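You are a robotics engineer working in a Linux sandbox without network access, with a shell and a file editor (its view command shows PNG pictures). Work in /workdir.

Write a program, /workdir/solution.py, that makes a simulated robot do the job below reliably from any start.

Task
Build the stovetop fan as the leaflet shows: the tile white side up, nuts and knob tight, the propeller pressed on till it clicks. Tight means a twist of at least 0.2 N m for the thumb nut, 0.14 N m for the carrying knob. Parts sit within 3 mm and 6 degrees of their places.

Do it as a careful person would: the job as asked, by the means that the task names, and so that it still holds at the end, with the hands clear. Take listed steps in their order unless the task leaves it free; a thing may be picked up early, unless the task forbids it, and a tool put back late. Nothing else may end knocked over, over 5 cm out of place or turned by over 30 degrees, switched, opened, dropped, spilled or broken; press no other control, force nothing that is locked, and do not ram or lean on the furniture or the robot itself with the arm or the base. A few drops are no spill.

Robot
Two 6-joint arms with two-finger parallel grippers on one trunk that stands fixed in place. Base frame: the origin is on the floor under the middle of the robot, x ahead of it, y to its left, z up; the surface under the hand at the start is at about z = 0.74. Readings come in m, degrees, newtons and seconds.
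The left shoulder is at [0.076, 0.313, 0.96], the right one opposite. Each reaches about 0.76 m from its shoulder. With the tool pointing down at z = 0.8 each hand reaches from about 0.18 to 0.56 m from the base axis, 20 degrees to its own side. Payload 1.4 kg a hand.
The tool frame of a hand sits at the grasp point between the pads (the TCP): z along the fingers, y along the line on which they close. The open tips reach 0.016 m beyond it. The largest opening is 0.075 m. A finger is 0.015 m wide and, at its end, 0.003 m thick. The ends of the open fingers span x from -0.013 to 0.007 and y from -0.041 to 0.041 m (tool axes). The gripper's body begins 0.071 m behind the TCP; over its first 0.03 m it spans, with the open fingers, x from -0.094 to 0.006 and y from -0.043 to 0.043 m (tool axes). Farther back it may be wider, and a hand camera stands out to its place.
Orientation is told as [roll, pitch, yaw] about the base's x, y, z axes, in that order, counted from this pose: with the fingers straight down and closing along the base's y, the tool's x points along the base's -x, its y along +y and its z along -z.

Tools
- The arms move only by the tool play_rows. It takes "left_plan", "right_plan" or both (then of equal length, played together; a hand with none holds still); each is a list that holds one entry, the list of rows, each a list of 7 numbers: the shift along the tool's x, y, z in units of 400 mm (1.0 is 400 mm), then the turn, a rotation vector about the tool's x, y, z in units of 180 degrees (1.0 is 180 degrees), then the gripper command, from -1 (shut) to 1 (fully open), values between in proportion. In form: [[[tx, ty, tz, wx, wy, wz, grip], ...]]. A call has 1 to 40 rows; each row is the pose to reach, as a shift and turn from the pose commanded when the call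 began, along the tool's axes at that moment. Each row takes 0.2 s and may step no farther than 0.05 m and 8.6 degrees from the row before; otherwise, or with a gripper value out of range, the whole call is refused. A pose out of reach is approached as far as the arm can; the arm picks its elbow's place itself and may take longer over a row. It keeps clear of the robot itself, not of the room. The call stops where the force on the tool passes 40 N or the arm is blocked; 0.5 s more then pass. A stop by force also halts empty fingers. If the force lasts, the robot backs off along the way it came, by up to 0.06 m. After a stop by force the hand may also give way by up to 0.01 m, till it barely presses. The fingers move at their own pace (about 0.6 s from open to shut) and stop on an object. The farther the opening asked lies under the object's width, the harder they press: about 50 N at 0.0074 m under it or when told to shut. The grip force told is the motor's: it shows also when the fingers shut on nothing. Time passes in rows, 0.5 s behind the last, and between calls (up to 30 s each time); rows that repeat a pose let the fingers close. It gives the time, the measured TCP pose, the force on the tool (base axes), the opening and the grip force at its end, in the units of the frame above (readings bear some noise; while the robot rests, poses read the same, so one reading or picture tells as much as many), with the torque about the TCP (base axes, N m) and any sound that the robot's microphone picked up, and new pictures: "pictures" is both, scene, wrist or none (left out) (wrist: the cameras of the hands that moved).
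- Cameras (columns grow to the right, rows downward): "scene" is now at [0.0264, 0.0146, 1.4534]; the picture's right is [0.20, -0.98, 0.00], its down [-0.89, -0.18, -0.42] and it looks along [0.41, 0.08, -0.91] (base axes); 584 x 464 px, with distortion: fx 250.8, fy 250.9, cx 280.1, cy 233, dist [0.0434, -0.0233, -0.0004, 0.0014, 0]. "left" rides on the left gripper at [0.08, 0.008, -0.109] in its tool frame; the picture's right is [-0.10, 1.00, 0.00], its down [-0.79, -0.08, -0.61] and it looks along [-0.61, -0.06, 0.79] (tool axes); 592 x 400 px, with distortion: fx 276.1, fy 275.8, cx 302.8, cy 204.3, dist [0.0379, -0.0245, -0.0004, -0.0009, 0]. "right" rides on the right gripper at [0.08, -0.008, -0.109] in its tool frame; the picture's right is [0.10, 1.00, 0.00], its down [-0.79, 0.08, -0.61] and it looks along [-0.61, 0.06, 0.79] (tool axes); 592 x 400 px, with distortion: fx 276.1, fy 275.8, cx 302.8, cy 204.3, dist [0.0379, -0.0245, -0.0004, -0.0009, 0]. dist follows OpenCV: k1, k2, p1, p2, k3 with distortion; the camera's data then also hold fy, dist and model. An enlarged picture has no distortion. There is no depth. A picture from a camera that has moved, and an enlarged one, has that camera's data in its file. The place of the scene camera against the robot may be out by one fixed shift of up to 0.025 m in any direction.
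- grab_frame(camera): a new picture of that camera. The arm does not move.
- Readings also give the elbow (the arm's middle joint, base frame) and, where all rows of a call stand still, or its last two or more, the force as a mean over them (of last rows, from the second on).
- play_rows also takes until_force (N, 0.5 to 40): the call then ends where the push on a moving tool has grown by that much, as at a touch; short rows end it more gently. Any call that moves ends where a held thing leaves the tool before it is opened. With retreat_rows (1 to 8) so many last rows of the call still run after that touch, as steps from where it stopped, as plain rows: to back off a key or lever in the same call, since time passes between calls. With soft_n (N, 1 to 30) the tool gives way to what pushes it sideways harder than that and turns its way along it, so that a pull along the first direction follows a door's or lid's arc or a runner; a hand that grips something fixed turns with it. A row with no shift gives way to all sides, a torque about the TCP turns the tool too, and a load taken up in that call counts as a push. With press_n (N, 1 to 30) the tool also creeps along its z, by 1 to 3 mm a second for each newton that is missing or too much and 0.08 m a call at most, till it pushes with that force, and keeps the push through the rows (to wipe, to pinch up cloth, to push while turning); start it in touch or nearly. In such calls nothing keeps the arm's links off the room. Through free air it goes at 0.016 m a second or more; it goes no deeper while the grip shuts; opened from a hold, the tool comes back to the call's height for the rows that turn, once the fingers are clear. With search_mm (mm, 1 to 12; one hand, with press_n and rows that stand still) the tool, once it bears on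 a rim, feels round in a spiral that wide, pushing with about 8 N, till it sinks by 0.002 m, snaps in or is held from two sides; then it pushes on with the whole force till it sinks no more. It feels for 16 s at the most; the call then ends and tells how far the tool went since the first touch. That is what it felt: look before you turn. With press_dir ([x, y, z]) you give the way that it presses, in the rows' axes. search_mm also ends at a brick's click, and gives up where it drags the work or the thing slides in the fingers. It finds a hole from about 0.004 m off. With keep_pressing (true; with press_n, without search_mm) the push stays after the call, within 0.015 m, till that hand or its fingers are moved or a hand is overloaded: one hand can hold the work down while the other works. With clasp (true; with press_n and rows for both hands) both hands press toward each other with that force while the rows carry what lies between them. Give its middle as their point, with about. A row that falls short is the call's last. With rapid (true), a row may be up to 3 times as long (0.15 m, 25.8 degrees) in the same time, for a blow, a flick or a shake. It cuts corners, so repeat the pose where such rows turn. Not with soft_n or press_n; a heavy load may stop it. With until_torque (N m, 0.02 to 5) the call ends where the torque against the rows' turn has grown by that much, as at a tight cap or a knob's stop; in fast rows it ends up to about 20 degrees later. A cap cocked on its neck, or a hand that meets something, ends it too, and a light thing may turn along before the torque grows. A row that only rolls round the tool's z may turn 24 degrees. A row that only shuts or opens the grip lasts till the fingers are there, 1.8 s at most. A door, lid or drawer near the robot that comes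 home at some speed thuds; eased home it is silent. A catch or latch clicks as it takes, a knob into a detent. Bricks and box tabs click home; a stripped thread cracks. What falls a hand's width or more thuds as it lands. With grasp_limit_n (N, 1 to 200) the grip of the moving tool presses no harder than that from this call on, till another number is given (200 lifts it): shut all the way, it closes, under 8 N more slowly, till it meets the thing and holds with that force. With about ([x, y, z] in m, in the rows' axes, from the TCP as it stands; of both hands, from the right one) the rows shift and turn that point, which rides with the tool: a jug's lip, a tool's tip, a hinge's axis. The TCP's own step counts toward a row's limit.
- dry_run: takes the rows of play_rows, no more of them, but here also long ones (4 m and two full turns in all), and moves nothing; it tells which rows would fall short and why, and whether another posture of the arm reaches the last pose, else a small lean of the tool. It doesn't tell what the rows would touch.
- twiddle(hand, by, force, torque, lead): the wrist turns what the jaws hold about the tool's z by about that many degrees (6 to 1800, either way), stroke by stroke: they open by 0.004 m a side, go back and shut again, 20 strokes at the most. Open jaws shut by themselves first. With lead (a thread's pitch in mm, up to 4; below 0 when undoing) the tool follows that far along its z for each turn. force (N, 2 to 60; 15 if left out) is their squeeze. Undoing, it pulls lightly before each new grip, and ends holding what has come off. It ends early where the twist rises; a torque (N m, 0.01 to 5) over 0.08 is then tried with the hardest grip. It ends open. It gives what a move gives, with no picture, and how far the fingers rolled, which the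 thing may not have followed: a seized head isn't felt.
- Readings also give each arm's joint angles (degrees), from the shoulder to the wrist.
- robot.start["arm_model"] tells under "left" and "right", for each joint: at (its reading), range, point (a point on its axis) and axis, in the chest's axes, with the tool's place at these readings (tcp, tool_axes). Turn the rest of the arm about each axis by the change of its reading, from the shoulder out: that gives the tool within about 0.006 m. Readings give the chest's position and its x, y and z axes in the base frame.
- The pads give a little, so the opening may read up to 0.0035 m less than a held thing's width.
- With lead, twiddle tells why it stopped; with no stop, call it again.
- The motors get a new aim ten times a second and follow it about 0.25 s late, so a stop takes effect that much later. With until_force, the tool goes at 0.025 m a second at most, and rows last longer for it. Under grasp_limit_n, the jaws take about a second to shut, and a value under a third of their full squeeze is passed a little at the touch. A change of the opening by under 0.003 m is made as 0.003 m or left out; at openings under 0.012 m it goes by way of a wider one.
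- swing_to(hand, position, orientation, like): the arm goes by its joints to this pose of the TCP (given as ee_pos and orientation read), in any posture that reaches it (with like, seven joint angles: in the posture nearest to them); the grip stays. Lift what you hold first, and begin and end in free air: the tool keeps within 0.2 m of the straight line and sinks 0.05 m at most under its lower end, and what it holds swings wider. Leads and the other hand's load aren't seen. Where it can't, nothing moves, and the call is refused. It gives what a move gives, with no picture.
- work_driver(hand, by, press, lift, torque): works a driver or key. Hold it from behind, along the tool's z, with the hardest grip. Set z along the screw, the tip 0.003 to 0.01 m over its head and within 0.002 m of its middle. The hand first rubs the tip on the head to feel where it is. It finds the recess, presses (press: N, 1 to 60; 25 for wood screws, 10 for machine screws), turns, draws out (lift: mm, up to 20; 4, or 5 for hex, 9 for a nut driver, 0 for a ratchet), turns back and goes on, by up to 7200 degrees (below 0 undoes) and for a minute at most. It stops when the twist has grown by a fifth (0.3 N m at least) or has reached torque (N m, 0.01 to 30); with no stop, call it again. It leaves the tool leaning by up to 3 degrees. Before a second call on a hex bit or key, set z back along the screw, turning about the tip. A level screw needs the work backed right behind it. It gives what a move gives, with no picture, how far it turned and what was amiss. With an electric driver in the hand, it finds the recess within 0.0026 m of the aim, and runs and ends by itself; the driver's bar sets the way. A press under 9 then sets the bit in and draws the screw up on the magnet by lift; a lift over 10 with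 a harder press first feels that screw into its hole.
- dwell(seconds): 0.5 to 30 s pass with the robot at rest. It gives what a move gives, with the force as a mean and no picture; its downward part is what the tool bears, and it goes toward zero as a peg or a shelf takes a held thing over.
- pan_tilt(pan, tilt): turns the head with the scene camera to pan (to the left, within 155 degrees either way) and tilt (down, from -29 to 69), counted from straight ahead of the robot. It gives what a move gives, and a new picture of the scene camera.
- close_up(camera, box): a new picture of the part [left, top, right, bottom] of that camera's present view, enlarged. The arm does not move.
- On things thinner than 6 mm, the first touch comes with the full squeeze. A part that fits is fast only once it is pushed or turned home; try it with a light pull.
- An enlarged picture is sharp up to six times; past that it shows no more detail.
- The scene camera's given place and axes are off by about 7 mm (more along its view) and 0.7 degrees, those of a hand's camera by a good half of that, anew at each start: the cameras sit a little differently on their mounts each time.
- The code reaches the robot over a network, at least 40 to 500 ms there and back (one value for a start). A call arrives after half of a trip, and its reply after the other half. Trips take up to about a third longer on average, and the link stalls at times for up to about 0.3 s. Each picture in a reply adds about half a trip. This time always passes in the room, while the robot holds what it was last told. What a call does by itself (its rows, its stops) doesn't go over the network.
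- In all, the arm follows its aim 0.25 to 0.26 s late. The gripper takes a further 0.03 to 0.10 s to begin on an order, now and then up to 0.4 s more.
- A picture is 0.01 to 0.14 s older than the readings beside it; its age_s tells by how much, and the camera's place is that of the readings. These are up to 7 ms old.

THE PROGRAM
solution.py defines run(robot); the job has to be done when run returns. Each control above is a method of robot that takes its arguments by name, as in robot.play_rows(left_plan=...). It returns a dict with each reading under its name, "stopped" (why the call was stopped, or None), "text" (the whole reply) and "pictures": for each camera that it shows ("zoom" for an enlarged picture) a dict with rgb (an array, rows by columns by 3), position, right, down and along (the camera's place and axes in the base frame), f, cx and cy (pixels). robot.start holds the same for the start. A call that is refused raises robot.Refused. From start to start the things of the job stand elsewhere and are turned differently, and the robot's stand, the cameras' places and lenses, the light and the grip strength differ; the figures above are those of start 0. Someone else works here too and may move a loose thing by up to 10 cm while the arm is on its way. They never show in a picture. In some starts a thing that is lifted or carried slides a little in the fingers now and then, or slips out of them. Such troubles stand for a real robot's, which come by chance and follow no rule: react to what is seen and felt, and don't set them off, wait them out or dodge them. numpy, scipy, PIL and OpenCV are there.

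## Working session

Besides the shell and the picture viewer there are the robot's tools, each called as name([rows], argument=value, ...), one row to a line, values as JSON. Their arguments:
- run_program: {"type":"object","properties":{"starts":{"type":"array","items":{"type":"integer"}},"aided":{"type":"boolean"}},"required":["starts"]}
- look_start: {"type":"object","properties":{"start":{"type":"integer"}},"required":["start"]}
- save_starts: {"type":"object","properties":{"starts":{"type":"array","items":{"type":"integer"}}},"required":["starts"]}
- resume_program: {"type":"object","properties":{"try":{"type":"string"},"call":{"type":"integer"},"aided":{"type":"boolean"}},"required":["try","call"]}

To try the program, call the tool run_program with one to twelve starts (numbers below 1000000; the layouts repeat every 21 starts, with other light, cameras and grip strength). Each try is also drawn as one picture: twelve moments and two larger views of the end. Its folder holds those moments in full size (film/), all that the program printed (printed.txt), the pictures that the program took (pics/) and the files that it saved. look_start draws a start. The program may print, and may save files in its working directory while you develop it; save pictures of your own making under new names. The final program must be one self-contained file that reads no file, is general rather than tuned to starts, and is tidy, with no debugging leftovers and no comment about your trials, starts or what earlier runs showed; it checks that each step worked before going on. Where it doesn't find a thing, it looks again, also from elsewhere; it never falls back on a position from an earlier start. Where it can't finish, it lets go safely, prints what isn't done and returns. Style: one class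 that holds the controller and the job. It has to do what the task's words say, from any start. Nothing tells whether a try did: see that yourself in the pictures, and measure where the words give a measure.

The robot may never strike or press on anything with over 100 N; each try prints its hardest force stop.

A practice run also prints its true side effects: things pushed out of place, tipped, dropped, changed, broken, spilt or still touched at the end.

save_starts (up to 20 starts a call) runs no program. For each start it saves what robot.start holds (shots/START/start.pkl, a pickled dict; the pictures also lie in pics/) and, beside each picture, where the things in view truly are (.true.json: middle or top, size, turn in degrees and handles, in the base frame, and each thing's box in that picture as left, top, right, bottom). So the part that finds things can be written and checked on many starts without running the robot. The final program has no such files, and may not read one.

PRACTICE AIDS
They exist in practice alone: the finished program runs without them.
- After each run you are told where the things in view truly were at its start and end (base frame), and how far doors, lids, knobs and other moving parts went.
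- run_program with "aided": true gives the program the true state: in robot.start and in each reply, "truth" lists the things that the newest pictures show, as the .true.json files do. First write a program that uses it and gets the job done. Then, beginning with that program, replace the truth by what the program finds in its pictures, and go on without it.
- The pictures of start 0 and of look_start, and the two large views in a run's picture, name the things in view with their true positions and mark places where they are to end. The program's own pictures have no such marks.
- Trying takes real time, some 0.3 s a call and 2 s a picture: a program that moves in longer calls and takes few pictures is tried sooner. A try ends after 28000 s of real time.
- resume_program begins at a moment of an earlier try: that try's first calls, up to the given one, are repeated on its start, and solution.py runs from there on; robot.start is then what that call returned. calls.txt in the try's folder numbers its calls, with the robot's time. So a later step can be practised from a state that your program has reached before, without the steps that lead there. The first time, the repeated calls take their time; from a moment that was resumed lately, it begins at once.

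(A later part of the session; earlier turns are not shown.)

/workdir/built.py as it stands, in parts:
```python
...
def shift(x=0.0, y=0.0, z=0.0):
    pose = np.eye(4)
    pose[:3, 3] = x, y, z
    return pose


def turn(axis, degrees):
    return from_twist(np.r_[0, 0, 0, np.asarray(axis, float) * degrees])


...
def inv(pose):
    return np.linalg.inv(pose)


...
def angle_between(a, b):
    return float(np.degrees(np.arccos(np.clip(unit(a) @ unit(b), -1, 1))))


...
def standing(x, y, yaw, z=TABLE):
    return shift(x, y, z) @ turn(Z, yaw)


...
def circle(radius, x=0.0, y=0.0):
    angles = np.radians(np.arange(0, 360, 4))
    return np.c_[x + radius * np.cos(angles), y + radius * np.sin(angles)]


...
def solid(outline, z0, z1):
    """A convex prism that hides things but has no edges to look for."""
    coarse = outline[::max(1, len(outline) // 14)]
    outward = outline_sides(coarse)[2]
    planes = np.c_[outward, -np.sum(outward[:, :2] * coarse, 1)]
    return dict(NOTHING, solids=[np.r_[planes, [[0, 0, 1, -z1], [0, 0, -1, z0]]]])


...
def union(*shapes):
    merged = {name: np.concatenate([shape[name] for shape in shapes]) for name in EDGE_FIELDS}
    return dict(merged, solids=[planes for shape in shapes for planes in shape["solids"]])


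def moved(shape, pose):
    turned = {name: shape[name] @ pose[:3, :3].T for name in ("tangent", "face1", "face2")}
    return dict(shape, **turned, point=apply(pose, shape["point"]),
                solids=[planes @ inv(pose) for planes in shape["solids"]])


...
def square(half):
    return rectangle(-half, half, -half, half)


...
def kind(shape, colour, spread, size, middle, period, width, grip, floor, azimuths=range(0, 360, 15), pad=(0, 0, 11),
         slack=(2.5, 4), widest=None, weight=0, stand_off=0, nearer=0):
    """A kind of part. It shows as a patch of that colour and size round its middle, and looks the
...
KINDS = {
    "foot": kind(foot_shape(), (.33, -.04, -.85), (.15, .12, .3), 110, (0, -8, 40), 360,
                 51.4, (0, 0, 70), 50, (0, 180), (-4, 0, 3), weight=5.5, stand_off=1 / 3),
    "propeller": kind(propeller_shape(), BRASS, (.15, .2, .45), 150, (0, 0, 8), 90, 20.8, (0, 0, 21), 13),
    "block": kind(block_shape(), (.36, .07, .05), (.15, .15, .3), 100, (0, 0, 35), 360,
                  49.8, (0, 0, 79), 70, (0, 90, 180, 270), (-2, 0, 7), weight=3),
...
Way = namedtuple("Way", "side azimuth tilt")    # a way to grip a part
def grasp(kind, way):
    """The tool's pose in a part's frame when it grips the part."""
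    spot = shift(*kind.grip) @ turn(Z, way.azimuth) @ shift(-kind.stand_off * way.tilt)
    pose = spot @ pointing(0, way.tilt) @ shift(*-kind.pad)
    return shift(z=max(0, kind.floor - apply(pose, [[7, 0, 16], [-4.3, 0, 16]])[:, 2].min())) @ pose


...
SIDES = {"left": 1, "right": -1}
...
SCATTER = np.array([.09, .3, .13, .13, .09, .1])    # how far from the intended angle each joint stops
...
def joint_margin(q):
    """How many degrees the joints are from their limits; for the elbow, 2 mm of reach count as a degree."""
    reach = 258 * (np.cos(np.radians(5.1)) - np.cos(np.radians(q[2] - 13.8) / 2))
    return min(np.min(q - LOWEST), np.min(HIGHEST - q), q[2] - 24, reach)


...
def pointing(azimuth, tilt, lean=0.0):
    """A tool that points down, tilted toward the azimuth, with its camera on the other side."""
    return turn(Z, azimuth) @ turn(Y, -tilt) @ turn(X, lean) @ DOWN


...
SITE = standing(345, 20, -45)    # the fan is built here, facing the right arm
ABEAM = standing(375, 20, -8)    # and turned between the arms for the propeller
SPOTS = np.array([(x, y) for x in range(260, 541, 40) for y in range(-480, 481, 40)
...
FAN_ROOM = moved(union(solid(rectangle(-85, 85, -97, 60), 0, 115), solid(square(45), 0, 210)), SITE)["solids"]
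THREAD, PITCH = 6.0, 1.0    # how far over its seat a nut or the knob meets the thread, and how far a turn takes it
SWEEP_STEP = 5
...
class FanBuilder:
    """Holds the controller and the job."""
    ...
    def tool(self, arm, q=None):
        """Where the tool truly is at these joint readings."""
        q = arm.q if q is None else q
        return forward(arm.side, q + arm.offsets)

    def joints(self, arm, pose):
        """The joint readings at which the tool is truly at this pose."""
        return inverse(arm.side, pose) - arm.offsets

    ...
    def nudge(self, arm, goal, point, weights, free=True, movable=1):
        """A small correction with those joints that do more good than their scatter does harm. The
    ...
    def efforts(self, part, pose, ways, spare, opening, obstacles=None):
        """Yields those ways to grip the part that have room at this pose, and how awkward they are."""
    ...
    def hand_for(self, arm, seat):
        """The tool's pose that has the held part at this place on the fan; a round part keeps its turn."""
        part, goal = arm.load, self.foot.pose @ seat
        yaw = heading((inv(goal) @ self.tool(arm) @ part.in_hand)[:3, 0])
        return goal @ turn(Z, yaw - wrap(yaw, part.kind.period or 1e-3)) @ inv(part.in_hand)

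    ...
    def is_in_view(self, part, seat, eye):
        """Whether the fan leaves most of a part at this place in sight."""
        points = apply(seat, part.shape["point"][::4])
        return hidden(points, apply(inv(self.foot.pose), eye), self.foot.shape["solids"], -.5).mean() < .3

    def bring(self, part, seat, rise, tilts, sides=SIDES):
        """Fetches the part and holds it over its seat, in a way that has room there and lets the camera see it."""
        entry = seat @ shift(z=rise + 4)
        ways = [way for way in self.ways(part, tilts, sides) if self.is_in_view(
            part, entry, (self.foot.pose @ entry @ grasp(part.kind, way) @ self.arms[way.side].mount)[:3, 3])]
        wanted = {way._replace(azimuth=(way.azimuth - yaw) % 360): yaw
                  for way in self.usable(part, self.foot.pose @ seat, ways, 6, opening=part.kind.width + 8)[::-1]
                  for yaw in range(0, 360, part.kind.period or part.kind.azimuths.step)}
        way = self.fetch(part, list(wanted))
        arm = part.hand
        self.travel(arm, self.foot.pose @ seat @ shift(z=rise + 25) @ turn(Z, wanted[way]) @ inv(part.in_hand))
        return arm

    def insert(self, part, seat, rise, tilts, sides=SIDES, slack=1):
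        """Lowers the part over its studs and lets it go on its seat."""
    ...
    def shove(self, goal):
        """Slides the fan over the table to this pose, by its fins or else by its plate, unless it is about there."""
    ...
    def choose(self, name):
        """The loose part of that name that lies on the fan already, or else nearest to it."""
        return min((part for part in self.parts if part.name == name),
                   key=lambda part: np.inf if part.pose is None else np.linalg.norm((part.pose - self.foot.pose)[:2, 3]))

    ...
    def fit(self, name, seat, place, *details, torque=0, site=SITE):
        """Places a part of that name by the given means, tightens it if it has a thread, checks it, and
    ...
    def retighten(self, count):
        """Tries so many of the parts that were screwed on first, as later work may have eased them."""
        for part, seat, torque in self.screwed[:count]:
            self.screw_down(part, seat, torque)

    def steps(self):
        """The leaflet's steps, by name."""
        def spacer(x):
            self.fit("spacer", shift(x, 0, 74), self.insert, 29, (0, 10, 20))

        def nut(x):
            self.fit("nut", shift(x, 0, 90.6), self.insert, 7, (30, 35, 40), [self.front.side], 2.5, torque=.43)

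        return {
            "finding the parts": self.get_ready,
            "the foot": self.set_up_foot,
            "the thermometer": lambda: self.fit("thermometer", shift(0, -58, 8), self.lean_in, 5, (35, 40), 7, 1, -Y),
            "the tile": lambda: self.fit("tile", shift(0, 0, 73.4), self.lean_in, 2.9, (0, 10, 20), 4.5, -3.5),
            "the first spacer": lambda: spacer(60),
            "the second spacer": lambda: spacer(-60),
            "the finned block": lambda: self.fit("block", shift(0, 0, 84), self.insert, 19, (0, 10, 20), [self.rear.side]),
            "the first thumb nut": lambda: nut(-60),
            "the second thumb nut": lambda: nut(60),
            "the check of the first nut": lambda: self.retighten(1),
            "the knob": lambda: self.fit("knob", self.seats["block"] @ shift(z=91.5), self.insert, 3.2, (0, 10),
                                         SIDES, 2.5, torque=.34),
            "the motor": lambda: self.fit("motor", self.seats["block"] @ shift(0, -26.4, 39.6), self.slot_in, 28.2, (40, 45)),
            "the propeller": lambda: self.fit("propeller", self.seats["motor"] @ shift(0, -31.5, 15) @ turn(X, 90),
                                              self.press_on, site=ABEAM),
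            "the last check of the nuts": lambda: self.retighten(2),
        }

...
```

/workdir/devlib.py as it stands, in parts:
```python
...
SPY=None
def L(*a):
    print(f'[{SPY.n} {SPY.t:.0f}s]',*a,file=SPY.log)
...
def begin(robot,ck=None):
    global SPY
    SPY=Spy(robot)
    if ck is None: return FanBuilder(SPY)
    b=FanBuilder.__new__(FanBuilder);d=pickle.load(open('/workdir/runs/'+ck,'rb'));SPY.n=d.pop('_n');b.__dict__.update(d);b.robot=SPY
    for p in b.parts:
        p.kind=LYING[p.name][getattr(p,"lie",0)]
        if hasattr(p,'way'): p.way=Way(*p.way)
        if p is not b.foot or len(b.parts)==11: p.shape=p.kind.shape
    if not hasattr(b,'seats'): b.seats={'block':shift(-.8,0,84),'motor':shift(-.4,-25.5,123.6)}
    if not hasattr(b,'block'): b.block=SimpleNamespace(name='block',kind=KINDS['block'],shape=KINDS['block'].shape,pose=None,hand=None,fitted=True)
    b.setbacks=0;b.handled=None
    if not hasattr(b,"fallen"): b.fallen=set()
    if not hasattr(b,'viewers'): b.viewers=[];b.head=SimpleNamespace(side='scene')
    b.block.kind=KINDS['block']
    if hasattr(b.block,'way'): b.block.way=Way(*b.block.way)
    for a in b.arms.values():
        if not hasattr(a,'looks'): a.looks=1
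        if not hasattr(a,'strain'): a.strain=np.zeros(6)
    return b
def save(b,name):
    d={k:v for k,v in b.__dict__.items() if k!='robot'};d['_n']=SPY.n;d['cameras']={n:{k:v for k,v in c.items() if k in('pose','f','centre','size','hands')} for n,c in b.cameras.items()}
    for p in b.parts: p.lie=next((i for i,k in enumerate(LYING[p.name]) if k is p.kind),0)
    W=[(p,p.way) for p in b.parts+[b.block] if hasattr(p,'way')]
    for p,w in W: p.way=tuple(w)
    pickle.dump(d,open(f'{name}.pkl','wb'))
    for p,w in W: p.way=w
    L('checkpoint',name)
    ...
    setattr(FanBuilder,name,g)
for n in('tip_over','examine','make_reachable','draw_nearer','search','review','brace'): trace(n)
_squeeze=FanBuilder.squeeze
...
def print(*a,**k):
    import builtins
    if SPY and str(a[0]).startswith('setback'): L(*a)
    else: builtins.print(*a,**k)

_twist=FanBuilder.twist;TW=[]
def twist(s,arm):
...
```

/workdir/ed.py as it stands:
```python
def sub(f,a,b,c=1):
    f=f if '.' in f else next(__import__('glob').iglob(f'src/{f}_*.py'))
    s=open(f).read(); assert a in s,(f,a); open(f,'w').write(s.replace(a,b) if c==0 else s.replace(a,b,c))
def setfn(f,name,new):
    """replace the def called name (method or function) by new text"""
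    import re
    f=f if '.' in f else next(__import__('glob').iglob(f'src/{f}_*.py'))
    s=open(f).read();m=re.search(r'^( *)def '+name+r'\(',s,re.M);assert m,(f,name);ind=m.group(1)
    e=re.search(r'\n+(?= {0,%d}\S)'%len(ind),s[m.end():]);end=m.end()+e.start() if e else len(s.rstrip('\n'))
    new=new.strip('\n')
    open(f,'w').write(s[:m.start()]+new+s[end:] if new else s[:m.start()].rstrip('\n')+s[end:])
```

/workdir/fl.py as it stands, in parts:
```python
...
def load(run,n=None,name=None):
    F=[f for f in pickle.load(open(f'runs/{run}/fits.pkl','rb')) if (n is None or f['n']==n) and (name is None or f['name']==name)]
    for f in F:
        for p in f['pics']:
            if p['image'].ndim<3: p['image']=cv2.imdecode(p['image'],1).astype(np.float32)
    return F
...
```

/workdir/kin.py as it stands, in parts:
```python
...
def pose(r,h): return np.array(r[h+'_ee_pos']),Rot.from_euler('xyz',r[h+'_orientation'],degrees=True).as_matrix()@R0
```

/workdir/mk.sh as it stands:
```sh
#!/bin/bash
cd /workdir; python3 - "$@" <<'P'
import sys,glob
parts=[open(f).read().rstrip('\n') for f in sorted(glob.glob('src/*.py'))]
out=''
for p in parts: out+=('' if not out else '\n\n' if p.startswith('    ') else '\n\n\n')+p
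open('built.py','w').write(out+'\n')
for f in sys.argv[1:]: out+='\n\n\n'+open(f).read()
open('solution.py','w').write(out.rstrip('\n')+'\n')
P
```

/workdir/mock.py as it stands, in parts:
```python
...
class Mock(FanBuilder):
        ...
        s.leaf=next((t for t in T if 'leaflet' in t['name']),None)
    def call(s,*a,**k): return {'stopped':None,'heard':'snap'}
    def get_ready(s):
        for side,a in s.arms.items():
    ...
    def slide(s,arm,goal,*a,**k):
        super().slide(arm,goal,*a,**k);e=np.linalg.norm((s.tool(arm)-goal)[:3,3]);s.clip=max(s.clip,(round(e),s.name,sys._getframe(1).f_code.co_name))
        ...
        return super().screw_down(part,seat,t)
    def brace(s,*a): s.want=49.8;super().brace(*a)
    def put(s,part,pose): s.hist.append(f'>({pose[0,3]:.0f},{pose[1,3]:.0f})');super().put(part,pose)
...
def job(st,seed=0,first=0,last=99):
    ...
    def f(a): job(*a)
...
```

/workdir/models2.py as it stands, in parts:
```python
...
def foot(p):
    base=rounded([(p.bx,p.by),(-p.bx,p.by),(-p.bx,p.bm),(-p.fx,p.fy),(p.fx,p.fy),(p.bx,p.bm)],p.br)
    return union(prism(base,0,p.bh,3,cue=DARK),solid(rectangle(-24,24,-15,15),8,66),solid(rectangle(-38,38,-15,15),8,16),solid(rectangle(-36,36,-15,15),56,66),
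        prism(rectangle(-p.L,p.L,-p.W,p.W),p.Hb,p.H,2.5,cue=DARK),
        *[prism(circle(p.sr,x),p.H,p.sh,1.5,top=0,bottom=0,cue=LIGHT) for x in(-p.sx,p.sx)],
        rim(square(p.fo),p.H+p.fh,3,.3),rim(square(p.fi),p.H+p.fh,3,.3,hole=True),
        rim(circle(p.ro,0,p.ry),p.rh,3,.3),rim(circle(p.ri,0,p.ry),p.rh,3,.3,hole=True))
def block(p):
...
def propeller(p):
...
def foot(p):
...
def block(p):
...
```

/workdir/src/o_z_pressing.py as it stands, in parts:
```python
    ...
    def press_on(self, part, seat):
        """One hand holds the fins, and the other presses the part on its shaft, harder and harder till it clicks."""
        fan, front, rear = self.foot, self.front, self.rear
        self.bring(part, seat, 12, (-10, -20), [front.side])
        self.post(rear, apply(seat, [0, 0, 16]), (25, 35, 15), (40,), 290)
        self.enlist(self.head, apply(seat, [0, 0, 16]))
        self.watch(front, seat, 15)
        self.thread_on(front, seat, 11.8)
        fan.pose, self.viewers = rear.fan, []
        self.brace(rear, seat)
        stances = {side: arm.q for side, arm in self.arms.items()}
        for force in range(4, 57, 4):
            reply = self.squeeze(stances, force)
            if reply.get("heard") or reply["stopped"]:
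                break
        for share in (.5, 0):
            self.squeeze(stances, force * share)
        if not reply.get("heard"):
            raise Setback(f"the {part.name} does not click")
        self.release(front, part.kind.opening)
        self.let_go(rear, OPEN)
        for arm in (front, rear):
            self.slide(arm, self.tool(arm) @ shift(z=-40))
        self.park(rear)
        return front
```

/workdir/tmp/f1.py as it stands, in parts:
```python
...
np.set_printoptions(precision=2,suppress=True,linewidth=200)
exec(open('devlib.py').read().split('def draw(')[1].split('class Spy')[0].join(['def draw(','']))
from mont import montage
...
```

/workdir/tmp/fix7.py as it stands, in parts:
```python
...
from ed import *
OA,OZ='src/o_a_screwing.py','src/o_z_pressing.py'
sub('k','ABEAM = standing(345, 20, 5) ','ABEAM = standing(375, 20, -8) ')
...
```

```bash
cd /workdir; cat > tmp/fix8.py <<'E'
import sys;sys.path.insert(0,'/workdir')
from ed import *
sub('p','''        for part, seat, torque in self.screwed[:count]:
''','''        self.shove(SITE)
        for part, seat, torque in self.screwed[:count]:
''')
sub('p','''            "the propeller": lambda: self.fit("propeller", self.seats["motor"] @ shift(0, -31.5, 15) @ turn(X, 90),
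                                              self.press_on, site=ABEAM),
''','''            "the propeller": propeller,
''')
sub('p','''        return {
            "finding the parts"''','''        def propeller():
            self.fit("propeller", self.seats["motor"] @ shift(0, -31.5, 15) @ turn(X, 90), self.press_on, site=ABEAM)
            self.foot.shape = union(self.foot.shape, moved(PROPELLER_ROOM, self.seats["propeller"]))

        return {
            "finding the parts"''')
sub('k','''THREAD, PITCH =''','''PROPELLER_ROOM = solid(circle(81), -1, 16)    # all that its blades may sweep
THREAD, PITCH =''')
E
python3 tmp/fix8.py && ./mk.sh; sed -i "s/    def brace(s,\*a):/    def shove(s,*a): s.want=49.8;super().shove(*a)\n    def brace(s,*a):/" mock.py; time OMP_NUM_THREADS=1 python3 mock.py 2>&1 | cut -c1-260
```

```text
1 r cpu20 gap(87, 'block6') clip(0, 'tile3', 'withdraw') foo:l0/0 >(345,20) blo:l90/30 >(540,200) kno:r45/50 >(500,-80)
0 r cpu31 gap(83, 'foot1') clip(0, 'tile3', 'withdraw') mot:l90/0 >(420,120) nut:l200/20 >(420,-120) foo:r180/40 >(345,20) the:l45/45 >(540,80) kno:DRAG > kno:l105/50 >(540,440) mot:l90/0 >(420,160)
2 r cpu27 gap(85, 'foot1') clip(0, 'tile3', 'withdraw') blo:l0/45 >(540,80) kno:l60/0 >(300,160) foo:r180/0 >(345,20) the:DRAG > the:l330/40 >(340,240) spa:l195/30 >(540,280)
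3 r cpu32 gap(88, 'foot1') clip(0, 'tile3', 'withdraw') mot:r90/10 >(500,-80) til:l90/20 >(420,120) nut:r40/0 >(380,-160) blo:l90/10 >(500,240) foo:l180/55 >(340,0) foo:r0/0 >(345,20) the:l210/0 >(340,240) spa:l225/40 >(540,360) kno:l135/30 >(540,160)
4 r cpu24 gap(86, 'foot1') clip(0, 'tile3', 'withdraw') foo:r180/10 >(345,20) til:l270/30 >(540,320) blo:l270/40 >(540,80)
5 r cpu26 gap(77, 'foot1') clip(0, 'tile3', 'withdraw') spa:l180/10 >(500,40) spa:l0/0 >(420,120) nut:l20/20 >(420,-120) foo:r180/35 >(345,20) the:r45/50 >(540,-80) blo:l90/60 >(540,160) nut:r10/50 >(540,-160)
6 r cpu27 gap(85, 'foot1') clip(0, 'tile3', 'withdraw') nut:l240/20 >(340,-160) foo:r180/0 >(345,20) the:l240/0 >(380,240) til:l90/40 >(540,80) spa:l165/35 >(540,440) blo:l0/50 >(540,320) nut:l230/30 >(540,80) pro:r165/35 >(540,-160) !!propeller12: the propell
7 r cpu28 gap(80, 'foot1') clip(0, 'tile3', 'withdraw') mot:r90/10 >(500,-40) nut:r40/0 >(420,-120) foo:l180/0 >(420,80) foo:r180/30 >(345,20) the:l165/0 >(420,160) blo:l90/45 >(540,200) nut:l160/50 >(540,80)
8 r cpu27 gap(85, 'foot1') clip(0, 'tile3', 'withdraw') nut:r120/0 >(340,-160) foo:r180/20 >(345,20) the:l315/0 >(380,240) til:r180/40 >(500,-40) blo:l0/60 >(540,280)
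9 r cpu27 gap(85, 'foot1') clip(0, 'tile3', 'withdraw') til:l270/0 >(460,80) spa:r30/0 >(380,-160) foo:r180/20 >(345,20) the:l0/0 >(340,200) kno:l180/35 >(540,160)
10 r cpu22 gap(87, 'block6') clip(0, 'tile3', 'withdraw') mot:r90/10 >(460,-80) foo:l0/10 >(345,20) the:l105/0 >(500,120) spa:l135/50 >(540,80) spa:l0/40 >(540,320) blo:l90/60 >(540,160) kno:l120/20 >(540,320) pro:r30/40 >(540,-120)
11 r cpu26 gap(87, 'block6') clip(0, 'tile3', 'withdraw') spa:l315/0 >(300,160) nut:r140/0 >(420,-120) foo:l0/40 >(345,20) the:l195/0 >(380,240) spa:l90/35 >(540,160) blo:l0/55 >(540,320)
12 r cpu25 gap(80, 'foot1') clip(0, 'tile3', 'withdraw') mot:l90/20 >(500,-40) spa:l270/0 >(420,120) foo:l180/20 >(340,200) foo:r180/30 >(345,20) til:l180/30 >(420,320) spa:l75/30 >(540,480) kno:l120/20 >(540,440) mot:r90/10 >(500,-40)
13 r cpu27 gap(88, 'foot1') clip(0, 'tile3', 'withdraw') foo:r0/0 >(345,20) the:l225/40 >(460,80) spa:l345/40 >(540,80) blo:l180/50 >(500,320) kno:r225/50 >(460,-80)
14 r cpu25 gap(87, 'block6') clip(0, 'tile3', 'withdraw') nut:l190/20 >(420,-120) foo:r0/40 >(500,40) foo:r0/20 >(345,20) blo:l270/35 >(540,320) pro:r90/30 >(540,-240)
15 r cpu24 gap(87, 'block6') clip(0, 'tile3', 'withdraw') nut:r180/0 >(460,-80) foo:l0/55 >(345,20) the:l255/0 >(340,240) spa:l165/50 >(540,80) !!propeller12: the propeller does not go on its shaft @propeller/fit/press_on
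16 r cpu27 gap(90, 'block6') clip(0, 'tile3', 'withdraw') mot:r90/10 >(380,-120) foo:l0/0 >(345,20) the:l240/0 >(380,240) til:DRAG > til:l90/50 >(540,440) spa:l150/40 >(540,280) blo:l180/35 >(500,160) pro:r90/50 >(540,-320)
17 r cpu25 gap(84, 'foot1') clip(0, 'tile3', 'withdraw') til:l270/20 >(340,-160) the:l285/0 >(460,80) kno:l255/20 >(500,-40) foo:r180/60 >(380,0) foo:r180/0 >(345,20) spa:l15/50 >(540,80) blo:l180/40 >(500,160)
18 r cpu26 gap(87, 'block6') clip(0, 'tile3', 'withdraw') mot:r90/20 >(500,-40) nut:r200/0 >(420,-120) foo:l0/50 >(345,20) the:l225/20 >(460,120) blo:l90/30 >(540,120) spa:l90/50 >(540,240) spa:l90/50 >(540,280)
20 r cpu25 gap(77, 'foot1') clip(0, 'tile3', 'withdraw') til:l180/0 >(300,160) the:l300/20 >(380,-160) kno:l60/0 >(420,120) foo:r180/35 >(345,20) blo:l270/45 >(540,240) nut:r270/50 >(540,-80) pro:r120/40 >(540,-280)
19 r cpu31 gap(87, 'block6') clip(0, 'tile3', 'withdraw') til:l90/20 >(460,-80) the:l135/0 >(380,160) nut:l100/0 >(460,200) foo:l0/35 >(345,20) blo:l90/30 >(540,360)
real	4m36.991s
user	9m6.766s
sys	0m0.213s
```

```bash
cd /workdir; cat > tmp/prop.py <<'E'
import sys;sys.argv=sys.argv[:1];__name__='x'
exec(open('mock.py').read())
w=FanBuilder.watch
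def watch(s,arm,seat,*a):
    r=w(s,arm,seat,*a)
    if arm.load.name=='propeller': print(r[:3,3],np.degrees(r[:2,2]),arm.q,arm.load.way,round(joint_margin(arm.q),1))
    return r
FanBuilder.watch=watch
job(15,0,last=12);job(13,0,last=12)
E
python3 tmp/prop.py | awk 'NR<16 || NR>50' | cut -c1-170
```

```text
[ 0. -0. 37.] [-0.  0.] [  6.8  23.7 138.1 -24.5  13.   -9.5] Way(side='right', azimuth=150, tilt=-10) 7.0
[-0.   0.  18.8] [ 0. -0.] [ 10.   25.2 138.8 -34.8  15.4  -1.2] Way(side='right', azimuth=150, tilt=-10) 9.4
[-0.5 -0.7 17.2] [ 0.6 -0.2] [ 10.3  25.2 138.8 -34.8  15.4  -3.1] Way(side='right', azimuth=150, tilt=-10) 9.4
[-0.7 -1.1 16.2] [ 1.1 -0.3] [ 10.5  25.2 138.8 -34.8  15.4  -4.5] Way(side='right', azimuth=150, tilt=-10) 9.4
[-0.6 -0.9 16.1] [ 1.7 -0.7] [ 10.5  25.2 138.8 -34.8  15.   -6.6] Way(side='right', azimuth=150, tilt=-10) 9.0
[-0.7 -1.  15.2] [ 2.7 -1.1] [ 10.7  25.2 138.8 -34.8  14.6  -9.5] Way(side='right', azimuth=150, tilt=-10) 8.6
[ 0.2  0.5 14.8] [-0.1  0.2] [ 10.7  25.2 138.8 -35.9  16.2  -0.2] Way(side='right', azimuth=150, tilt=-10) 10.2
[-0.4 -0.6 12.7] [0.1 0.4] [ 11.2  25.2 138.8 -35.9  16.7  -0.9] Way(side='right', azimuth=150, tilt=-10) 10.7
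[-0.7 -1.1 11.7] [0.5 0.3] [ 11.4  25.2 138.8 -35.9  16.7  -2.1] Way(side='right', azimuth=150, tilt=-10) 10.7
[ 0.  -0.  14.1] [-0.5  0.5] [ 10.9  25.2 138.8 -35.9  16.7   0.8] Way(side='right', azimuth=150, tilt=-10) 10.7
[-0.5 -0.8 12.4] [-0.3  0.6] [ 11.2  25.2 138.8 -35.9  17.    0.4] Way(side='right', azimuth=150, tilt=-10) 11.0
[ 0.   0.1 14.2] [-0.1  0.3] [ 10.8  25.2 138.8 -35.9  16.5  -0.2] Way(side='right', azimuth=150, tilt=-10) 10.5
[-0.5 -0.8 12.4] [0.1 0.4] [ 11.2  25.2 138.8 -35.9  16.8  -1. ] Way(side='right', azimuth=150, tilt=-10) 10.8
[ 0.   0.1 14.2] [-0.1  0.3] [ 10.8  25.2 138.8 -35.9  16.5  -0.2] Way(side='right', azimuth=150, tilt=-10) 10.5
[-0.5 -0.8 12.4] [0.1 0.4] [ 11.2  25.2 138.8 -35.9  16.8  -0.9] Way(side='right', azimuth=150, tilt=-10) 10.8
[-0.5 -0.8 12.4] [0.1 0.4] [ 11.2  25.2 138.8 -35.9  16.8  -0.9] Way(side='right', azimuth=150, tilt=-10) 10.8
15 r cpu24 gap(87, 'block6') clip(0, 'tile3', 'withdraw') nut:r180/0 >(460,-80) foo:l0/55 >(345,20) the:l255/0 >(340,240) spa:l165/50 >(540,80) !!propeller12: the propell
[ 0. -0. 37.] [-0.  0.] [  8.   16.1 154.  -57.3  23.  -33.7] Way(side='right', azimuth=105, tilt=-10) 16.0
[-0.   0.  18.8] [-0. -0.] [ 11.7  17.9 153.1 -61.8  26.4 -29.8] Way(side='right', azimuth=105, tilt=-10) 16.9
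[-0.2 -0.2 15.4] [0.7 0.4] [ 12.6  17.9 153.1 -61.8  27.1 -32.6] Way(side='right', azimuth=105, tilt=-10) 16.9
[-0.2 -0.2 12. ] [1.4 0.8] [ 13.4  17.9 153.1 -61.8  27.8 -35.7] Way(side='right', azimuth=105, tilt=-10) 16.9
[-0.2 -0.2  8.6] [2.1 1.3] [ 14.2  17.9 153.1 -61.8  28.5 -38.7] Way(side='right', azimuth=105, tilt=-10) 16.9
[-0.  -0.4  4.6] [1.7 1.6] [ 15.3  17.9 153.1 -62.3  30.  -38.7] Way(side='right', azimuth=105, tilt=-10) 16.9
[-0.  -0.4  0.7] [1.4 1.9] [ 16.3  17.9 153.1 -62.8  31.4 -38.7] Way(side='right', azimuth=105, tilt=-10) 16.9
13 r cpu23 gap(88, 'foot1') clip(0, 'tile3', 'withdraw') foo:r0/0 >(345,20) the:l225/40 >(460,80) spa:l345/40 >(540,80) blo:l180/50 >(500,320) kno:r225/50 >(460,-80)
```

```bash
cd /workdir; cat > tmp/prop2.py <<'E'
import sys;sys.argv=sys.argv[:1];__name__='x'
exec(open('mock.py').read())
b=job(13,0,last=11)
fan=b.foot;p=b.choose('propeller');seat=b.seats["motor"] @ shift(0, -31.5, 15) @ turn(X, 90)
for a in b.arms.values(): a.offsets=np.zeros(6)
for A in ((345,20,5),(375,20,-8),(375,20,-15),(400,20,-8),(375,50,-8)):
  fan.pose=standing(*A);print(A)
  entry=seat@shift(z=16)
  ways=[way for way in b.ways(p,(-10,-20),['right']) if b.is_in_view(p,entry,(fan.pose@entry@grasp(p.kind,way)@b.arms['right'].mount)[:3,3])]
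  for w,e in b.efforts(p,fan.pose@seat,ways,6,p.kind.width+8):
    q=b.joints(b.front,fan.pose@seat@shift(z=14)@grasp(p.kind,w));print('  ',w.azimuth,w.tilt,round(e),q)
  for tilt in (80,70,60):
    q=b.joints(b.rear,fan.pose@shift(0, 18, seat[2, 3]) @ pointing(-90, tilt) @ shift(*-b.block.kind.pad));print('   brace',tilt,q,round(joint_margin(q),1))
E
python3 tmp/prop2.py | cut -c1-170
```

```text
13 r cpu22 gap(88, 'foot1') clip(0, 'tile3', 'withdraw') foo:r0/0 >(345,20) the:l225/40 >(460,80) spa:l345/40 >(540,80) blo:l180/50 >(500,320) kno:r225/50 >(460,-80)
(345, 20, 5)
   45 -20 61 [ 12.3  44.4  90.8  71.1  15.7 -70.4]
   60 -20 54 [ 12.8  33.7 103.6  50.8  17.4 -67. ]
   75 -20 48 [ 13.3  24.3 116.1  31.3  19.5 -65.2]
   90 -10 51 [ 11.2  20.2 133.1  -5.   11.8 -57.8]
   90 -20 42 [ 14.   16.6 127.9  12.2  21.9 -65.1]
   105 -10 47 [ 11.6  17.7 141.4 -22.5  13.3 -61. ]
   105 -20 36 [ 14.8  11.2 139.   -7.   24.4 -66.4]
   120 -10 45 [ 12.1  18.1 148.6 -40.8  14.8 -65.4]
   120 -20 36 [ 15.7   9.3 148.9 -27.4  27.  -69.1]
   135 -10 43 [ 12.5  22.2 154.2 -60.2  16.2 -70.7]
   135 -20 50 [ 16.7  12.6 157.1 -50.2  29.4 -73.1]
   brace 80 [ 20.3  20.5 148.4 -56.5  27.  -20.2] 21.0
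   brace 70 [ 22.9  12.1 142.3 -26.6  33.8 -32.9] 27.7
   brace 60 [ 26.1   9.2 135.1  -6.1  42.2 -39.6] 34.9
(375, 20, -8)
   45 -10 45 [  9.5  28.9 134.7 -39.2  12.5  11.6]
   45 -20 53 [ 10.9  29.3 116.4  16.9  14.7 -25.3]
   60 -10 36 [ 10.3  24.5 138.4 -39.4  15.8  -2.1]
   60 -20 42 [ 12.1  22.2 124.8   4.4  19.7 -28.3]
   75 -10 29 [ 11.4  21.  142.9 -43.4  19.3 -13.9]
   75 -20 32 [ 13.6  15.8 133.1  -7.5  25.  -32.7]
   90 -10 23 [ 12.7  18.6 147.9 -50.   22.9 -24.7]
   90 -20 32 [ 15.5  10.8 141.4 -19.8  30.5 -38.2]
   105 -10 26 [ 14.1  18.2 153.  -59.   26.4 -35.2]
   105 -20 32 [ 17.8   7.9 149.4 -33.2  36.1 -44.6]
   120 -10 38 [ 15.6  20.3 157.5 -70.2  29.9 -45.7]
   120 -20 43 [ 20.2   8.4 156.7 -48.6  41.7 -51.9]
   135 -20 55 [ 22.8  13.9 162.8 -67.3  46.9 -60.3]
   brace 80 [ 16.4  27.  125.1 -11.9  13.1 -49.5] 7.1
   brace 70 [ 18.8  23.9 118.7  10.1  22.6 -60.8] 16.6
   brace 60 [ 21.8  22.2 113.8  21.5  32.8 -63.8] 26.8
(375, 20, -15)
   30 -10 40 [  9.6  34.1 142.2 -68.7  16.7  43.4]
   30 -20 56 [ 10.3  28.9 128.5 -15.3  12.5  10.1]
   45 -10 31 [ 10.5  27.9 144.7 -61.2  19.7  25.2]
   45 -20 42 [ 11.5  22.7 132.1 -14.7  18.4  -1.8]
   60 -10 21 [ 11.8  22.9 147.9 -58.5  23.4   9.8]
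   60 -20 29 [ 13.2  16.6 137.3 -18.6  24.6 -11. ]
   75 -10 18 [ 13.5  19.2 151.7 -59.6  27.5  -3.8]
   75 -20 29 [ 15.5  11.  143.3 -24.9  31.3 -19.2]
   90 -10 27 [ 15.6  17.  155.8 -63.7  32.  -16.4]
   90 -20 29 [ 18.4   6.7 149.8 -33.1  38.3 -27.4]
   105 -10 36 [ 17.9  17.  160.  -70.7  36.6 -28.5]
   105 -20 39 [ 21.8   4.6 156.3 -43.4  45.7 -35.9]
   120 -20 51 [ 25.6   6.1 162.4 -56.7  53.  -45.1]
   brace 80 [ 16.1  34.4 107.1  32.   10.1 -83.4] 4.1
   brace 70 [ 18.4  30.5 106.3  34.   20.3 -80.1] 14.3
   brace 60 [ 21.3  27.8 104.2  37.2  30.6 -77.5] 24.6
(400, 20, -8)
   45 -10 46 [  8.8  31.9 127.9 -33.7  12.    9.9]
   45 -20 54 [ 10.2  33.9 108.4  23.   14.5 -28. ]
   60 -10 37 [  9.6  27.7 131.8 -34.5  15.2  -3.7]
   60 -20 43 [ 11.2  26.5 117.5   9.4  19.3 -30.5]
   75 -10 31 [ 10.5  24.2 136.6 -39.   18.5 -15.2]
   75 -20 32 [ 12.6  20.2 126.4  -3.5  24.4 -34.6]
   90 -10 25 [ 11.7  21.8 141.8 -45.9  22.  -25.9]
   90 -20 32 [ 14.3  15.1 135.2 -16.5  29.6 -39.8]
   105 -10 22 [ 12.9  21.  147.  -55.   25.3 -36.3]
   105 -20 32 [ 16.3  12.1 143.5 -30.3  34.9 -46.1]
   120 -10 29 [ 14.2  22.5 151.7 -65.9  28.5 -46.6]
   120 -20 32 [ 18.4  12.1 151.1 -45.8  40.  -53.2]
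   135 -20 44 [ 20.6  16.5 157.3 -63.7  44.8 -61.3]
   brace 80 [ 15.4  30.8 117.4  -4.3  12.4 -53.3] 6.4
   brace 70 [ 17.6  28.4 111.2  15.8  22.1 -63.7] 16.1
   brace 60 [ 20.4  26.9 106.4  26.2  32.3 -66.2] 26.3
(375, 50, -8)
   15 -10 52 [ 13.3  43.6 130.5 -71.4  11.9  62.9]
   30 -10 45 [ 13.7  36.8 132.3 -58.   14.   39.9]
   30 -20 59 [ 14.5  35.  114.6   3.5  11.1  -1.1]
   45 -10 36 [ 14.5  31.3 134.7 -51.   16.9  21.4]
   45 -20 46 [ 15.5  28.9 119.8  -1.   16.6  -9.7]
   60 -10 27 [ 15.5  26.8 138.1 -49.2  20.3   6.1]
   60 -20 34 [ 16.9  22.8 126.2  -8.1  22.4 -17.1]
   75 -10 19 [ 16.8  23.2 142.2 -51.2  24.1  -7.1]
   75 -20 30 [ 18.7  17.2 133.3 -16.7  28.5 -24.3]
   90 -10 20 [ 18.4  20.9 146.8 -56.1  28.1 -19.3]
   90 -20 30 [ 21.   12.8 140.6 -26.6  34.7 -31.7]
   105 -10 21 [ 20.1  20.4 151.4 -63.4  32.1 -31. ]
   105 -20 31 [ 23.6  10.4 147.8 -38.1  41.1 -39.6]
   120 -10 40 [ 22.   22.3 155.5 -72.9  36.  -42.5]
   120 -20 36 [ 26.5  11.1 154.5 -51.8  47.4 -48.2]
   135 -20 47 [ 29.4  16.2 160.  -68.6  53.1 -57.6]
   brace 80 [ 11.7  27.2 120.6  12.2  10.7 -69.6] 4.7
   brace 70 [ 14.1  24.  117.1  22.6  20.9 -72.6] 14.9
   brace 60 [ 17.3  21.5 114.   28.9  31.3 -71.9] 25.3
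```

```bash
cd /workdir; cat > tmp/fix9.py <<'E'
import sys;sys.path.insert(0,'/workdir')
from ed import *
sub('k','ABEAM = standing(375, 20, -8) ','ABEAM = standing(375, 40, -8) ')
sub('n','def bring(self, part, seat, rise, tilts, sides=SIDES):','def bring(self, part, seat, rise, tilts, sides=SIDES, spare=6):')
sub('n','self.foot.pose @ seat, ways, 6, opening','self.foot.pose @ seat, ways, spare, opening')
sub('src/o_z_pressing.py','(-10, -20), [front.side])','(-10, -20), [front.side], 14)')
sub('devlib.py',"    if not hasattr(b,\"fallen\")","    if not hasattr(b,'screwed'): b.screwed=[]\n    for p,_,_ in b.screwed: p.kind=KINDS[p.name];p.way=None\n    if not hasattr(b,\"fallen\")")
sub('devlib.py',"W=[(p,p.way) for p in b.parts+[b.block] if hasattr(p,'way')]","W=[(p,p.way) for p in b.parts+[b.block]+[s[0] for s in b.screwed] if getattr(p,'way',None)]")
sub('devlib.py',"        if not hasattr(a,'looks')","        if not hasattr(a,'adrift'): a.adrift=False\n        if not hasattr(a,'looks')")
sub('devlib.py',"    if SPY and str(a[0]).startswith('setback'): L(*a)","    if SPY and str(a[0]).startswith('setback'):\n        import sys,traceback\n        e=sys.exc_info()[1];L(*a,'@','/'.join(f.name for f in traceback.extract_tb(e.__traceback__)[-6:] if f.name!='g'))\n        if not isinstance(e,Setback): L(traceback.format_exc())")
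sub('devlib.py',"'review','brace')","'review','brace','anchor','retighten')")
E
python3 tmp/fix9.py && ./mk.sh; time OMP_NUM_THREADS=1 python3 mock.py 2>&1 | awk '{print $1,$3,$4,$5,$6,$7,$8; if(index($0,"!!")) print substr($0,index($0,"!!")); if (index($0,"pro:")) print "   ", substr($0,index($0,"pro:"))}'
```

```text
1 cpu23 gap(87, 'block6') clip(0, 'tile3', 'withdraw')
0 cpu32 gap(83, 'foot1') clip(0, 'tile3', 'withdraw')
2 cpu27 gap(85, 'foot1') clip(0, 'tile3', 'withdraw')
3 cpu29 gap(88, 'foot1') clip(0, 'tile3', 'withdraw')
4 cpu22 gap(86, 'foot1') clip(0, 'tile3', 'withdraw')
5 cpu24 gap(77, 'foot1') clip(0, 'tile3', 'withdraw')
6 cpu26 gap(85, 'foot1') clip(0, 'tile3', 'withdraw')
!!propeller12: the propeller does not go on its shaft @propeller/fit/press_on
    pro:r165/35 >(540,-160) !!propeller12: the propeller does not go on its shaft @propeller/fit/press_on
7 cpu27 gap(80, 'foot1') clip(0, 'tile3', 'withdraw')
8 cpu28 gap(85, 'foot1') clip(0, 'tile3', 'withdraw')
9 cpu28 gap(85, 'foot1') clip(0, 'tile3', 'withdraw')
10 cpu25 gap(87, 'block6') clip(0, 'tile3', 'withdraw')
    pro:r30/40 >(540,-120)
11 cpu28 gap(87, 'block6') clip(0, 'tile3', 'withdraw')
12 cpu28 gap(80, 'foot1') clip(0, 'tile3', 'withdraw')
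13 cpu27 gap(88, 'foot1') clip(0, 'tile3', 'withdraw')
14 cpu25 gap(87, 'block6') clip(0, 'tile3', 'withdraw')
    pro:r90/30 >(540,-240)
15 cpu25 gap(87, 'block6') clip(0, 'tile3', 'withdraw')
!!propeller12: the propeller does not go on its shaft @propeller/fit/press_on
16 cpu28 gap(90, 'block6') clip(0, 'tile3', 'withdraw')
    pro:r90/50 >(540,-320)
17 cpu26 gap(84, 'foot1') clip(0, 'tile3', 'withdraw')
18 cpu26 gap(87, 'block6') clip(0, 'tile3', 'withdraw')
19 cpu30 gap(87, 'block6') clip(0, 'tile3', 'withdraw')
20 cpu25 gap(77, 'foot1') clip(0, 'tile3', 'withdraw')
    pro:r120/40 >(540,-280)
real	4m44.621s
user	9m14.754s
sys	0m0.258s
```

```bash
cd /workdir; sed -i 's/job(15,0,last=12);job(13,0,last=12)/job(15,0,last=12);job(6,0,last=12)/' tmp/prop.py; python3 tmp/prop.py | awk 'NR<14 || (NR>50 && NR<66)' | cut -c1-170; grep -n "def bring" -A12 src/n_fitting.py
```

```text
[ 0. -0. 37.] [-0.  0.] [ 10.4  25.1 139.5 -36.2  15.8  -0.3] Way(side='right', azimuth=150, tilt=-10) 9.8
[-0.   0.  18.8] [ 0. -0.] [ 13.5  26.7 139.  -42.8  18.4   5.3] Way(side='right', azimuth=150, tilt=-10) 12.4
[-0.5 -0.9 16.9] [-0.2  0.3] [ 13.9  26.7 139.  -42.8  19.1   5.8] Way(side='right', azimuth=150, tilt=-10) 13.1
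[-0.7 -1.3 15.9] [-0.6  0.7] [ 14.1  26.7 139.  -42.8  19.5   6.9] Way(side='right', azimuth=150, tilt=-10) 13.5
[-0.6 -1.2 15.9] [-1.1  0.9] [ 14.1  26.7 139.  -42.8  19.8   8.3] Way(side='right', azimuth=150, tilt=-10) 13.8
[-0.6 -1.1 15.8] [-1.7  1.3] [ 14.1  26.7 139.  -42.8  20.2  10.2] Way(side='right', azimuth=150, tilt=-10) 14.2
[-0.7 -1.2 14.9] [-2.5  1.9] [ 14.3  26.7 139.  -42.8  21.   12.7] Way(side='right', azimuth=150, tilt=-10) 15.0
[ 0.1  0.2 14.5] [-0.2  0.2] [ 14.3  26.7 139.  -43.7  19.4   5.9] Way(side='right', azimuth=150, tilt=-10) 13.4
[-0.4 -0.8 12.3] [-0.5  0.5] [ 14.7  26.7 139.  -43.7  20.2   6.5] Way(side='right', azimuth=150, tilt=-10) 14.2
[-0.6 -1.2 11.1] [-1.   0.9] [ 15.   26.7 139.  -43.7  20.8   7.7] Way(side='right', azimuth=150, tilt=-10) 14.8
[ 0.   0.1 14.2] [-0.2  0.2] [ 14.3  26.7 139.  -43.7  19.5   5.9] Way(side='right', azimuth=150, tilt=-10) 13.5
[-0.4 -0.8 12.1] [-0.5  0.6] [ 14.8  26.7 139.  -43.7  20.2   6.4] Way(side='right', azimuth=150, tilt=-10) 14.2
[ 0.   0.1 14.2] [-0.2  0.2] [ 14.3  26.7 139.  -43.7  19.5   5.9] Way(side='right', azimuth=150, tilt=-10) 13.5
[ 0.   0.1 14.2] [-0.2  0.2] [ 14.3  26.7 139.  -43.7  19.5   5.9] Way(side='right', azimuth=150, tilt=-10) 13.5
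15 r cpu26 gap(87, 'block6') clip(0, 'tile3', 'withdraw') nut:r180/0 >(460,-80) foo:l0/55 >(345,20) the:l255/0 >(340,240) spa:l165/50 >(540,80) !!propeller12: the propell
[ 0. -0. 37.] [-0.  0.] [ 10.   23.3 138.6 -39.5  15.4  -3. ] Way(side='right', azimuth=60, tilt=-10) 9.4
[-0.   0.  18.8] [-0.  0.] [ 13.1  24.9 138.1 -46.   18.1   2.6] Way(side='right', azimuth=60, tilt=-10) 12.1
[-0.5 -0.9 16.9] [-0.2  0.3] [ 13.5  24.9 138.1 -46.   18.7   3.1] Way(side='right', azimuth=60, tilt=-10) 12.7
[-0.7 -1.3 15.9] [-0.6  0.7] [ 13.7  24.9 138.1 -46.   19.2   4.1] Way(side='right', azimuth=60, tilt=-10) 13.2
[-0.6 -1.2 15.9] [-1.1  0.9] [ 13.7  24.9 138.1 -46.   19.5   5.6] Way(side='right', azimuth=60, tilt=-10) 13.5
[-0.6 -1.1 15.8] [-1.7  1.3] [ 13.7  24.9 138.1 -46.   19.9   7.4] Way(side='right', azimuth=60, tilt=-10) 13.9
[-0.7 -1.2 14.9] [-2.5  1.9] [ 13.9  24.9 138.1 -46.   20.6  10. ] Way(side='right', azimuth=60, tilt=-10) 14.6
[ 0.1  0.2 14.5] [-0.2  0.2] [ 13.9  24.9 138.1 -46.9  19.1   3.2] Way(side='right', azimuth=60, tilt=-10) 13.1
[-0.4 -0.8 12.3] [-0.5  0.5] [ 14.3  24.9 138.1 -46.9  19.9   3.7] Way(side='right', azimuth=60, tilt=-10) 13.9
[-0.6 -1.2 11.1] [-1.   0.9] [ 14.6  24.9 138.1 -46.9  20.4   4.9] Way(side='right', azimuth=60, tilt=-10) 14.4
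[ 0.   0.1 14.2] [-0.2  0.2] [ 13.9  24.9 138.1 -46.9  19.2   3.1] Way(side='right', azimuth=60, tilt=-10) 13.2
[-0.4 -0.8 12.1] [-0.5  0.6] [ 14.4  24.9 138.1 -46.9  19.9   3.7] Way(side='right', azimuth=60, tilt=-10) 13.9
[ 0.   0.1 14.2] [-0.2  0.2] [ 13.9  24.9 138.1 -46.9  19.2   3.1] Way(side='right', azimuth=60, tilt=-10) 13.2
175:    def bring(self, part, seat, rise, tilts, sides=SIDES, spare=6):
176-        """Fetches the part and holds it over its seat, in a way that has room there and lets the camera see it."""
177-        entry = seat @ shift(z=rise + 4)
178-        ways = [way for way in self.ways(part, tilts, sides) if self.is_in_view(
179-            part, entry, (self.foot.pose @ entry @ grasp(part.kind, way) @ self.arms[way.side].mount)[:3, 3])]
180-        wanted = {way._replace(azimuth=(way.azimuth - yaw) % 360): yaw
181-                  for way in self.usable(part, self.foot.pose @ seat, ways, spare, opening=part.kind.width + 8)[::-1]
182-                  for yaw in range(0, 360, part.kind.period or part.kind.azimuths.step)}
183-        way = self.fetch(part, list(wanted))
184-        arm = part.hand
185-        self.travel(arm, self.foot.pose @ seat @ shift(z=rise + 25) @ turn(Z, wanted[way]) @ inv(part.in_hand))
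186-        return arm
187-
```

```bash
cd /workdir; cat > tmp/prop3.py <<'E'
import sys,copy;sys.argv=sys.argv[:1];__name__='x'
exec(open('mock.py').read())
b=job(13,0,last=11)
fan=b.foot;p=b.choose('propeller');seat=b.seats["motor"] @ shift(0, -31.5, 15) @ turn(X, 90)
for a in b.arms.values(): a.offsets=np.zeros(6)
arm=b.front;R=np.random.default_rng(1)
def follow(arm,path,*a,**k):
    mv=np.abs(path[-1]-arm.q)>.02
    arm.q=arm.aim=path[-1]+mv*R.normal(0,SCATTER)
b.follow=follow
def watch(arm,seat,*a):
    r=inv(fan.pose@seat)@b.tool(arm)@p.in_hand;LOG.append(r);return shift(*R.normal(0,.12,3))@r
b.watch=watch
def thread(self,arm,seat,rise,mov,step):
        point, pushes = arm.load.in_hand[:3, 3], 0
        self.slide(arm, self.hand_for(arm, seat @ shift(z=rise + 7)))
        for n in range(50):
            x, y, z = self.watch(arm, seat)[:3, 3]
            if z<rise: return n
            axes = (self.foot.pose @ seat)[:3, :3]
            weights = np.diag([1, 1, .5, .4, .4, .2]) @ np.kron(np.eye(2), axes.T)
            if np.hypot(x, y) < .9 + max(0, z - rise - 3) / 2 or pushes:
                goal = shift(*-axes @ [x, y + .5 * bool(pushes), step]) @ self.tool(arm)
                self.nudge(arm, goal, point, weights, z > rise + 4, mov)
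            else:
                self.nudge(arm, self.hand_for(arm, seat @ shift(z=max(z, rise + 2.5))), point, weights)
        return 50
for A in ((345,20,5),(375,40,-8),(375,20,0)):
  fan.pose=standing(*A);print(A)
  for w in [Way('right',a,t) for a in (60,75,90,105,120) for t in (-10,-20)]:
    p.hold=grasp(p.kind,w);p.in_hand=inv(p.hold);arm.load=p;out=[]
    for mov in ([1,0,0,0,1,1],[1,0,0,1,1,1],[1,0,1,1,1,1]):
      N=[];E=[];T=[]
      for k in range(12):
        LOG=[];arm.q=b.joints(arm,fan.pose@seat@shift(z=37)@p.hold);N.append(thread(b,arm,seat,11.8,mov,4))
        u,v=LOG[-2][:3,3],LOG[-1][:3,3];c=u+(v-u)*(u[2]-11.8)/(u[2]-v[2]);E.append(np.hypot(*c[:2]));T.append(angle_between(LOG[-1][:3,2],Z))
      out.append(f'n{np.mean(N):4.1f} e{np.sqrt(np.mean(np.square(E))):.2f} t{np.mean(T):.1f}')
    print('  ',w.azimuth,w.tilt,round(arm.q[4]),' | '.join(out))
E
OMP_NUM_THREADS=1 python3 tmp/prop3.py | cut -c1-170
```

```text
13 r cpu25 gap(88, 'foot1') clip(0, 'tile3', 'withdraw') foo:r0/0 >(345,20) the:l225/40 >(460,80) spa:l345/40 >(540,80) blo:l180/50 >(500,320) kno:r225/50 >(460,-80)
(345, 20, 5)
   60 -10 9 n 2.8 e0.46 t3.1 | n 2.3 e0.40 t1.1 | n 2.2 e0.40 t0.9
   60 -20 17 n 2.9 e0.44 t3.8 | n 2.5 e0.40 t0.6 | n 2.5 e0.43 t0.5
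   75 -10 11 n 3.1 e0.37 t2.7 | n 2.3 e0.44 t0.9 | n 2.2 e0.42 t1.0
   75 -20 21 n 3.2 e0.50 t3.8 | n 2.5 e0.30 t0.7 | n 2.4 e0.41 t0.8
   90 -10 12 n 3.1 e0.26 t3.1 | n 2.4 e0.63 t0.9 | n 2.2 e0.43 t0.9
   90 -20 22 n 3.1 e0.47 t4.1 | n 2.5 e0.42 t0.6 | n 2.2 e0.35 t0.7
   105 -10 14 n 2.7 e0.60 t2.5 | n 2.1 e0.43 t0.9 | n 2.3 e0.51 t0.7
   105 -20 24 n 3.0 e0.47 t4.6 | n 2.4 e0.42 t0.6 | n 2.4 e0.47 t0.8
   120 -10 16 n 2.8 e0.38 t2.0 | n 2.2 e0.40 t0.5 | n 2.2 e0.43 t0.6
   120 -20 29 n 2.8 e0.41 t3.5 | n 2.3 e0.49 t0.5 | n 2.5 e0.47 t0.5
(375, 40, -8)
   60 -10 20 n11.2 e1.11 t1.9 | n 2.6 e0.50 t0.5 | n 2.5 e0.57 t0.5
   60 -20 22 n 6.8 e0.65 t4.8 | n 2.4 e0.55 t0.5 | n 2.6 e0.54 t0.5
   75 -10 24 n 5.6 e0.77 t2.1 | n 2.5 e0.65 t0.6 | n 2.3 e0.33 t0.7
   75 -20 29 n 5.7 e0.60 t4.2 | n 2.3 e0.64 t0.6 | n 2.4 e0.46 t0.6
   90 -10 28 n 3.2 e0.61 t2.7 | n 2.4 e0.57 t0.7 | n 3.1 e0.66 t0.8
   90 -20 35 n 4.2 e0.40 t4.9 | n 2.3 e0.66 t0.8 | n 2.7 e0.65 t0.6
   105 -10 33 n 2.9 e0.40 t2.5 | n 2.4 e0.53 t0.9 | n 2.7 e0.55 t0.9
   105 -20 41 n 4.3 e0.40 t3.4 | n 2.5 e0.69 t1.2 | n 2.7 e0.48 t1.1
   120 -10 37 n 2.7 e0.43 t1.3 | n 2.7 e0.54 t1.3 | n 2.6 e0.54 t1.0
   120 -20 48 n 3.3 e0.38 t3.5 | n 2.2 e0.60 t1.3 | n 3.2 e0.57 t1.5
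(375, 20, 0)
   60 -10 10 n 3.3 e0.43 t3.4 | n 2.4 e0.59 t0.8 | n 2.2 e0.47 t0.8
   60 -20 16 n 3.1 e0.65 t3.7 | n 2.4 e0.35 t0.5 | n 2.1 e0.52 t0.6
   75 -10 14 n 3.1 e0.56 t3.1 | n 2.2 e0.31 t0.6 | n 2.4 e0.46 t0.8
   75 -20 21 n 3.6 e0.43 t4.1 | n 2.2 e0.46 t0.8 | n 2.5 e0.42 t0.6
   90 -10 15 n 3.0 e0.45 t3.1 | n 2.7 e0.47 t0.8 | n 2.2 e0.56 t0.5
   90 -20 23 n 3.6 e0.51 t4.5 | n 2.6 e0.57 t0.8 | n 2.6 e0.61 t0.7
   105 -10 18 n 3.0 e0.49 t2.3 | n 2.4 e0.60 t0.6 | n 2.4 e0.43 t0.7
   105 -20 29 n 2.9 e0.54 t4.4 | n 2.6 e0.58 t0.7 | n 2.1 e0.56 t0.6
   120 -10 20 n 2.7 e0.47 t1.7 | n 2.2 e0.42 t0.6 | n 2.3 e0.47 t0.7
   120 -20 33 n 2.8 e0.56 t3.5 | n 2.5 e0.55 t1.0 | n 2.7 e0.53 t0.9
```

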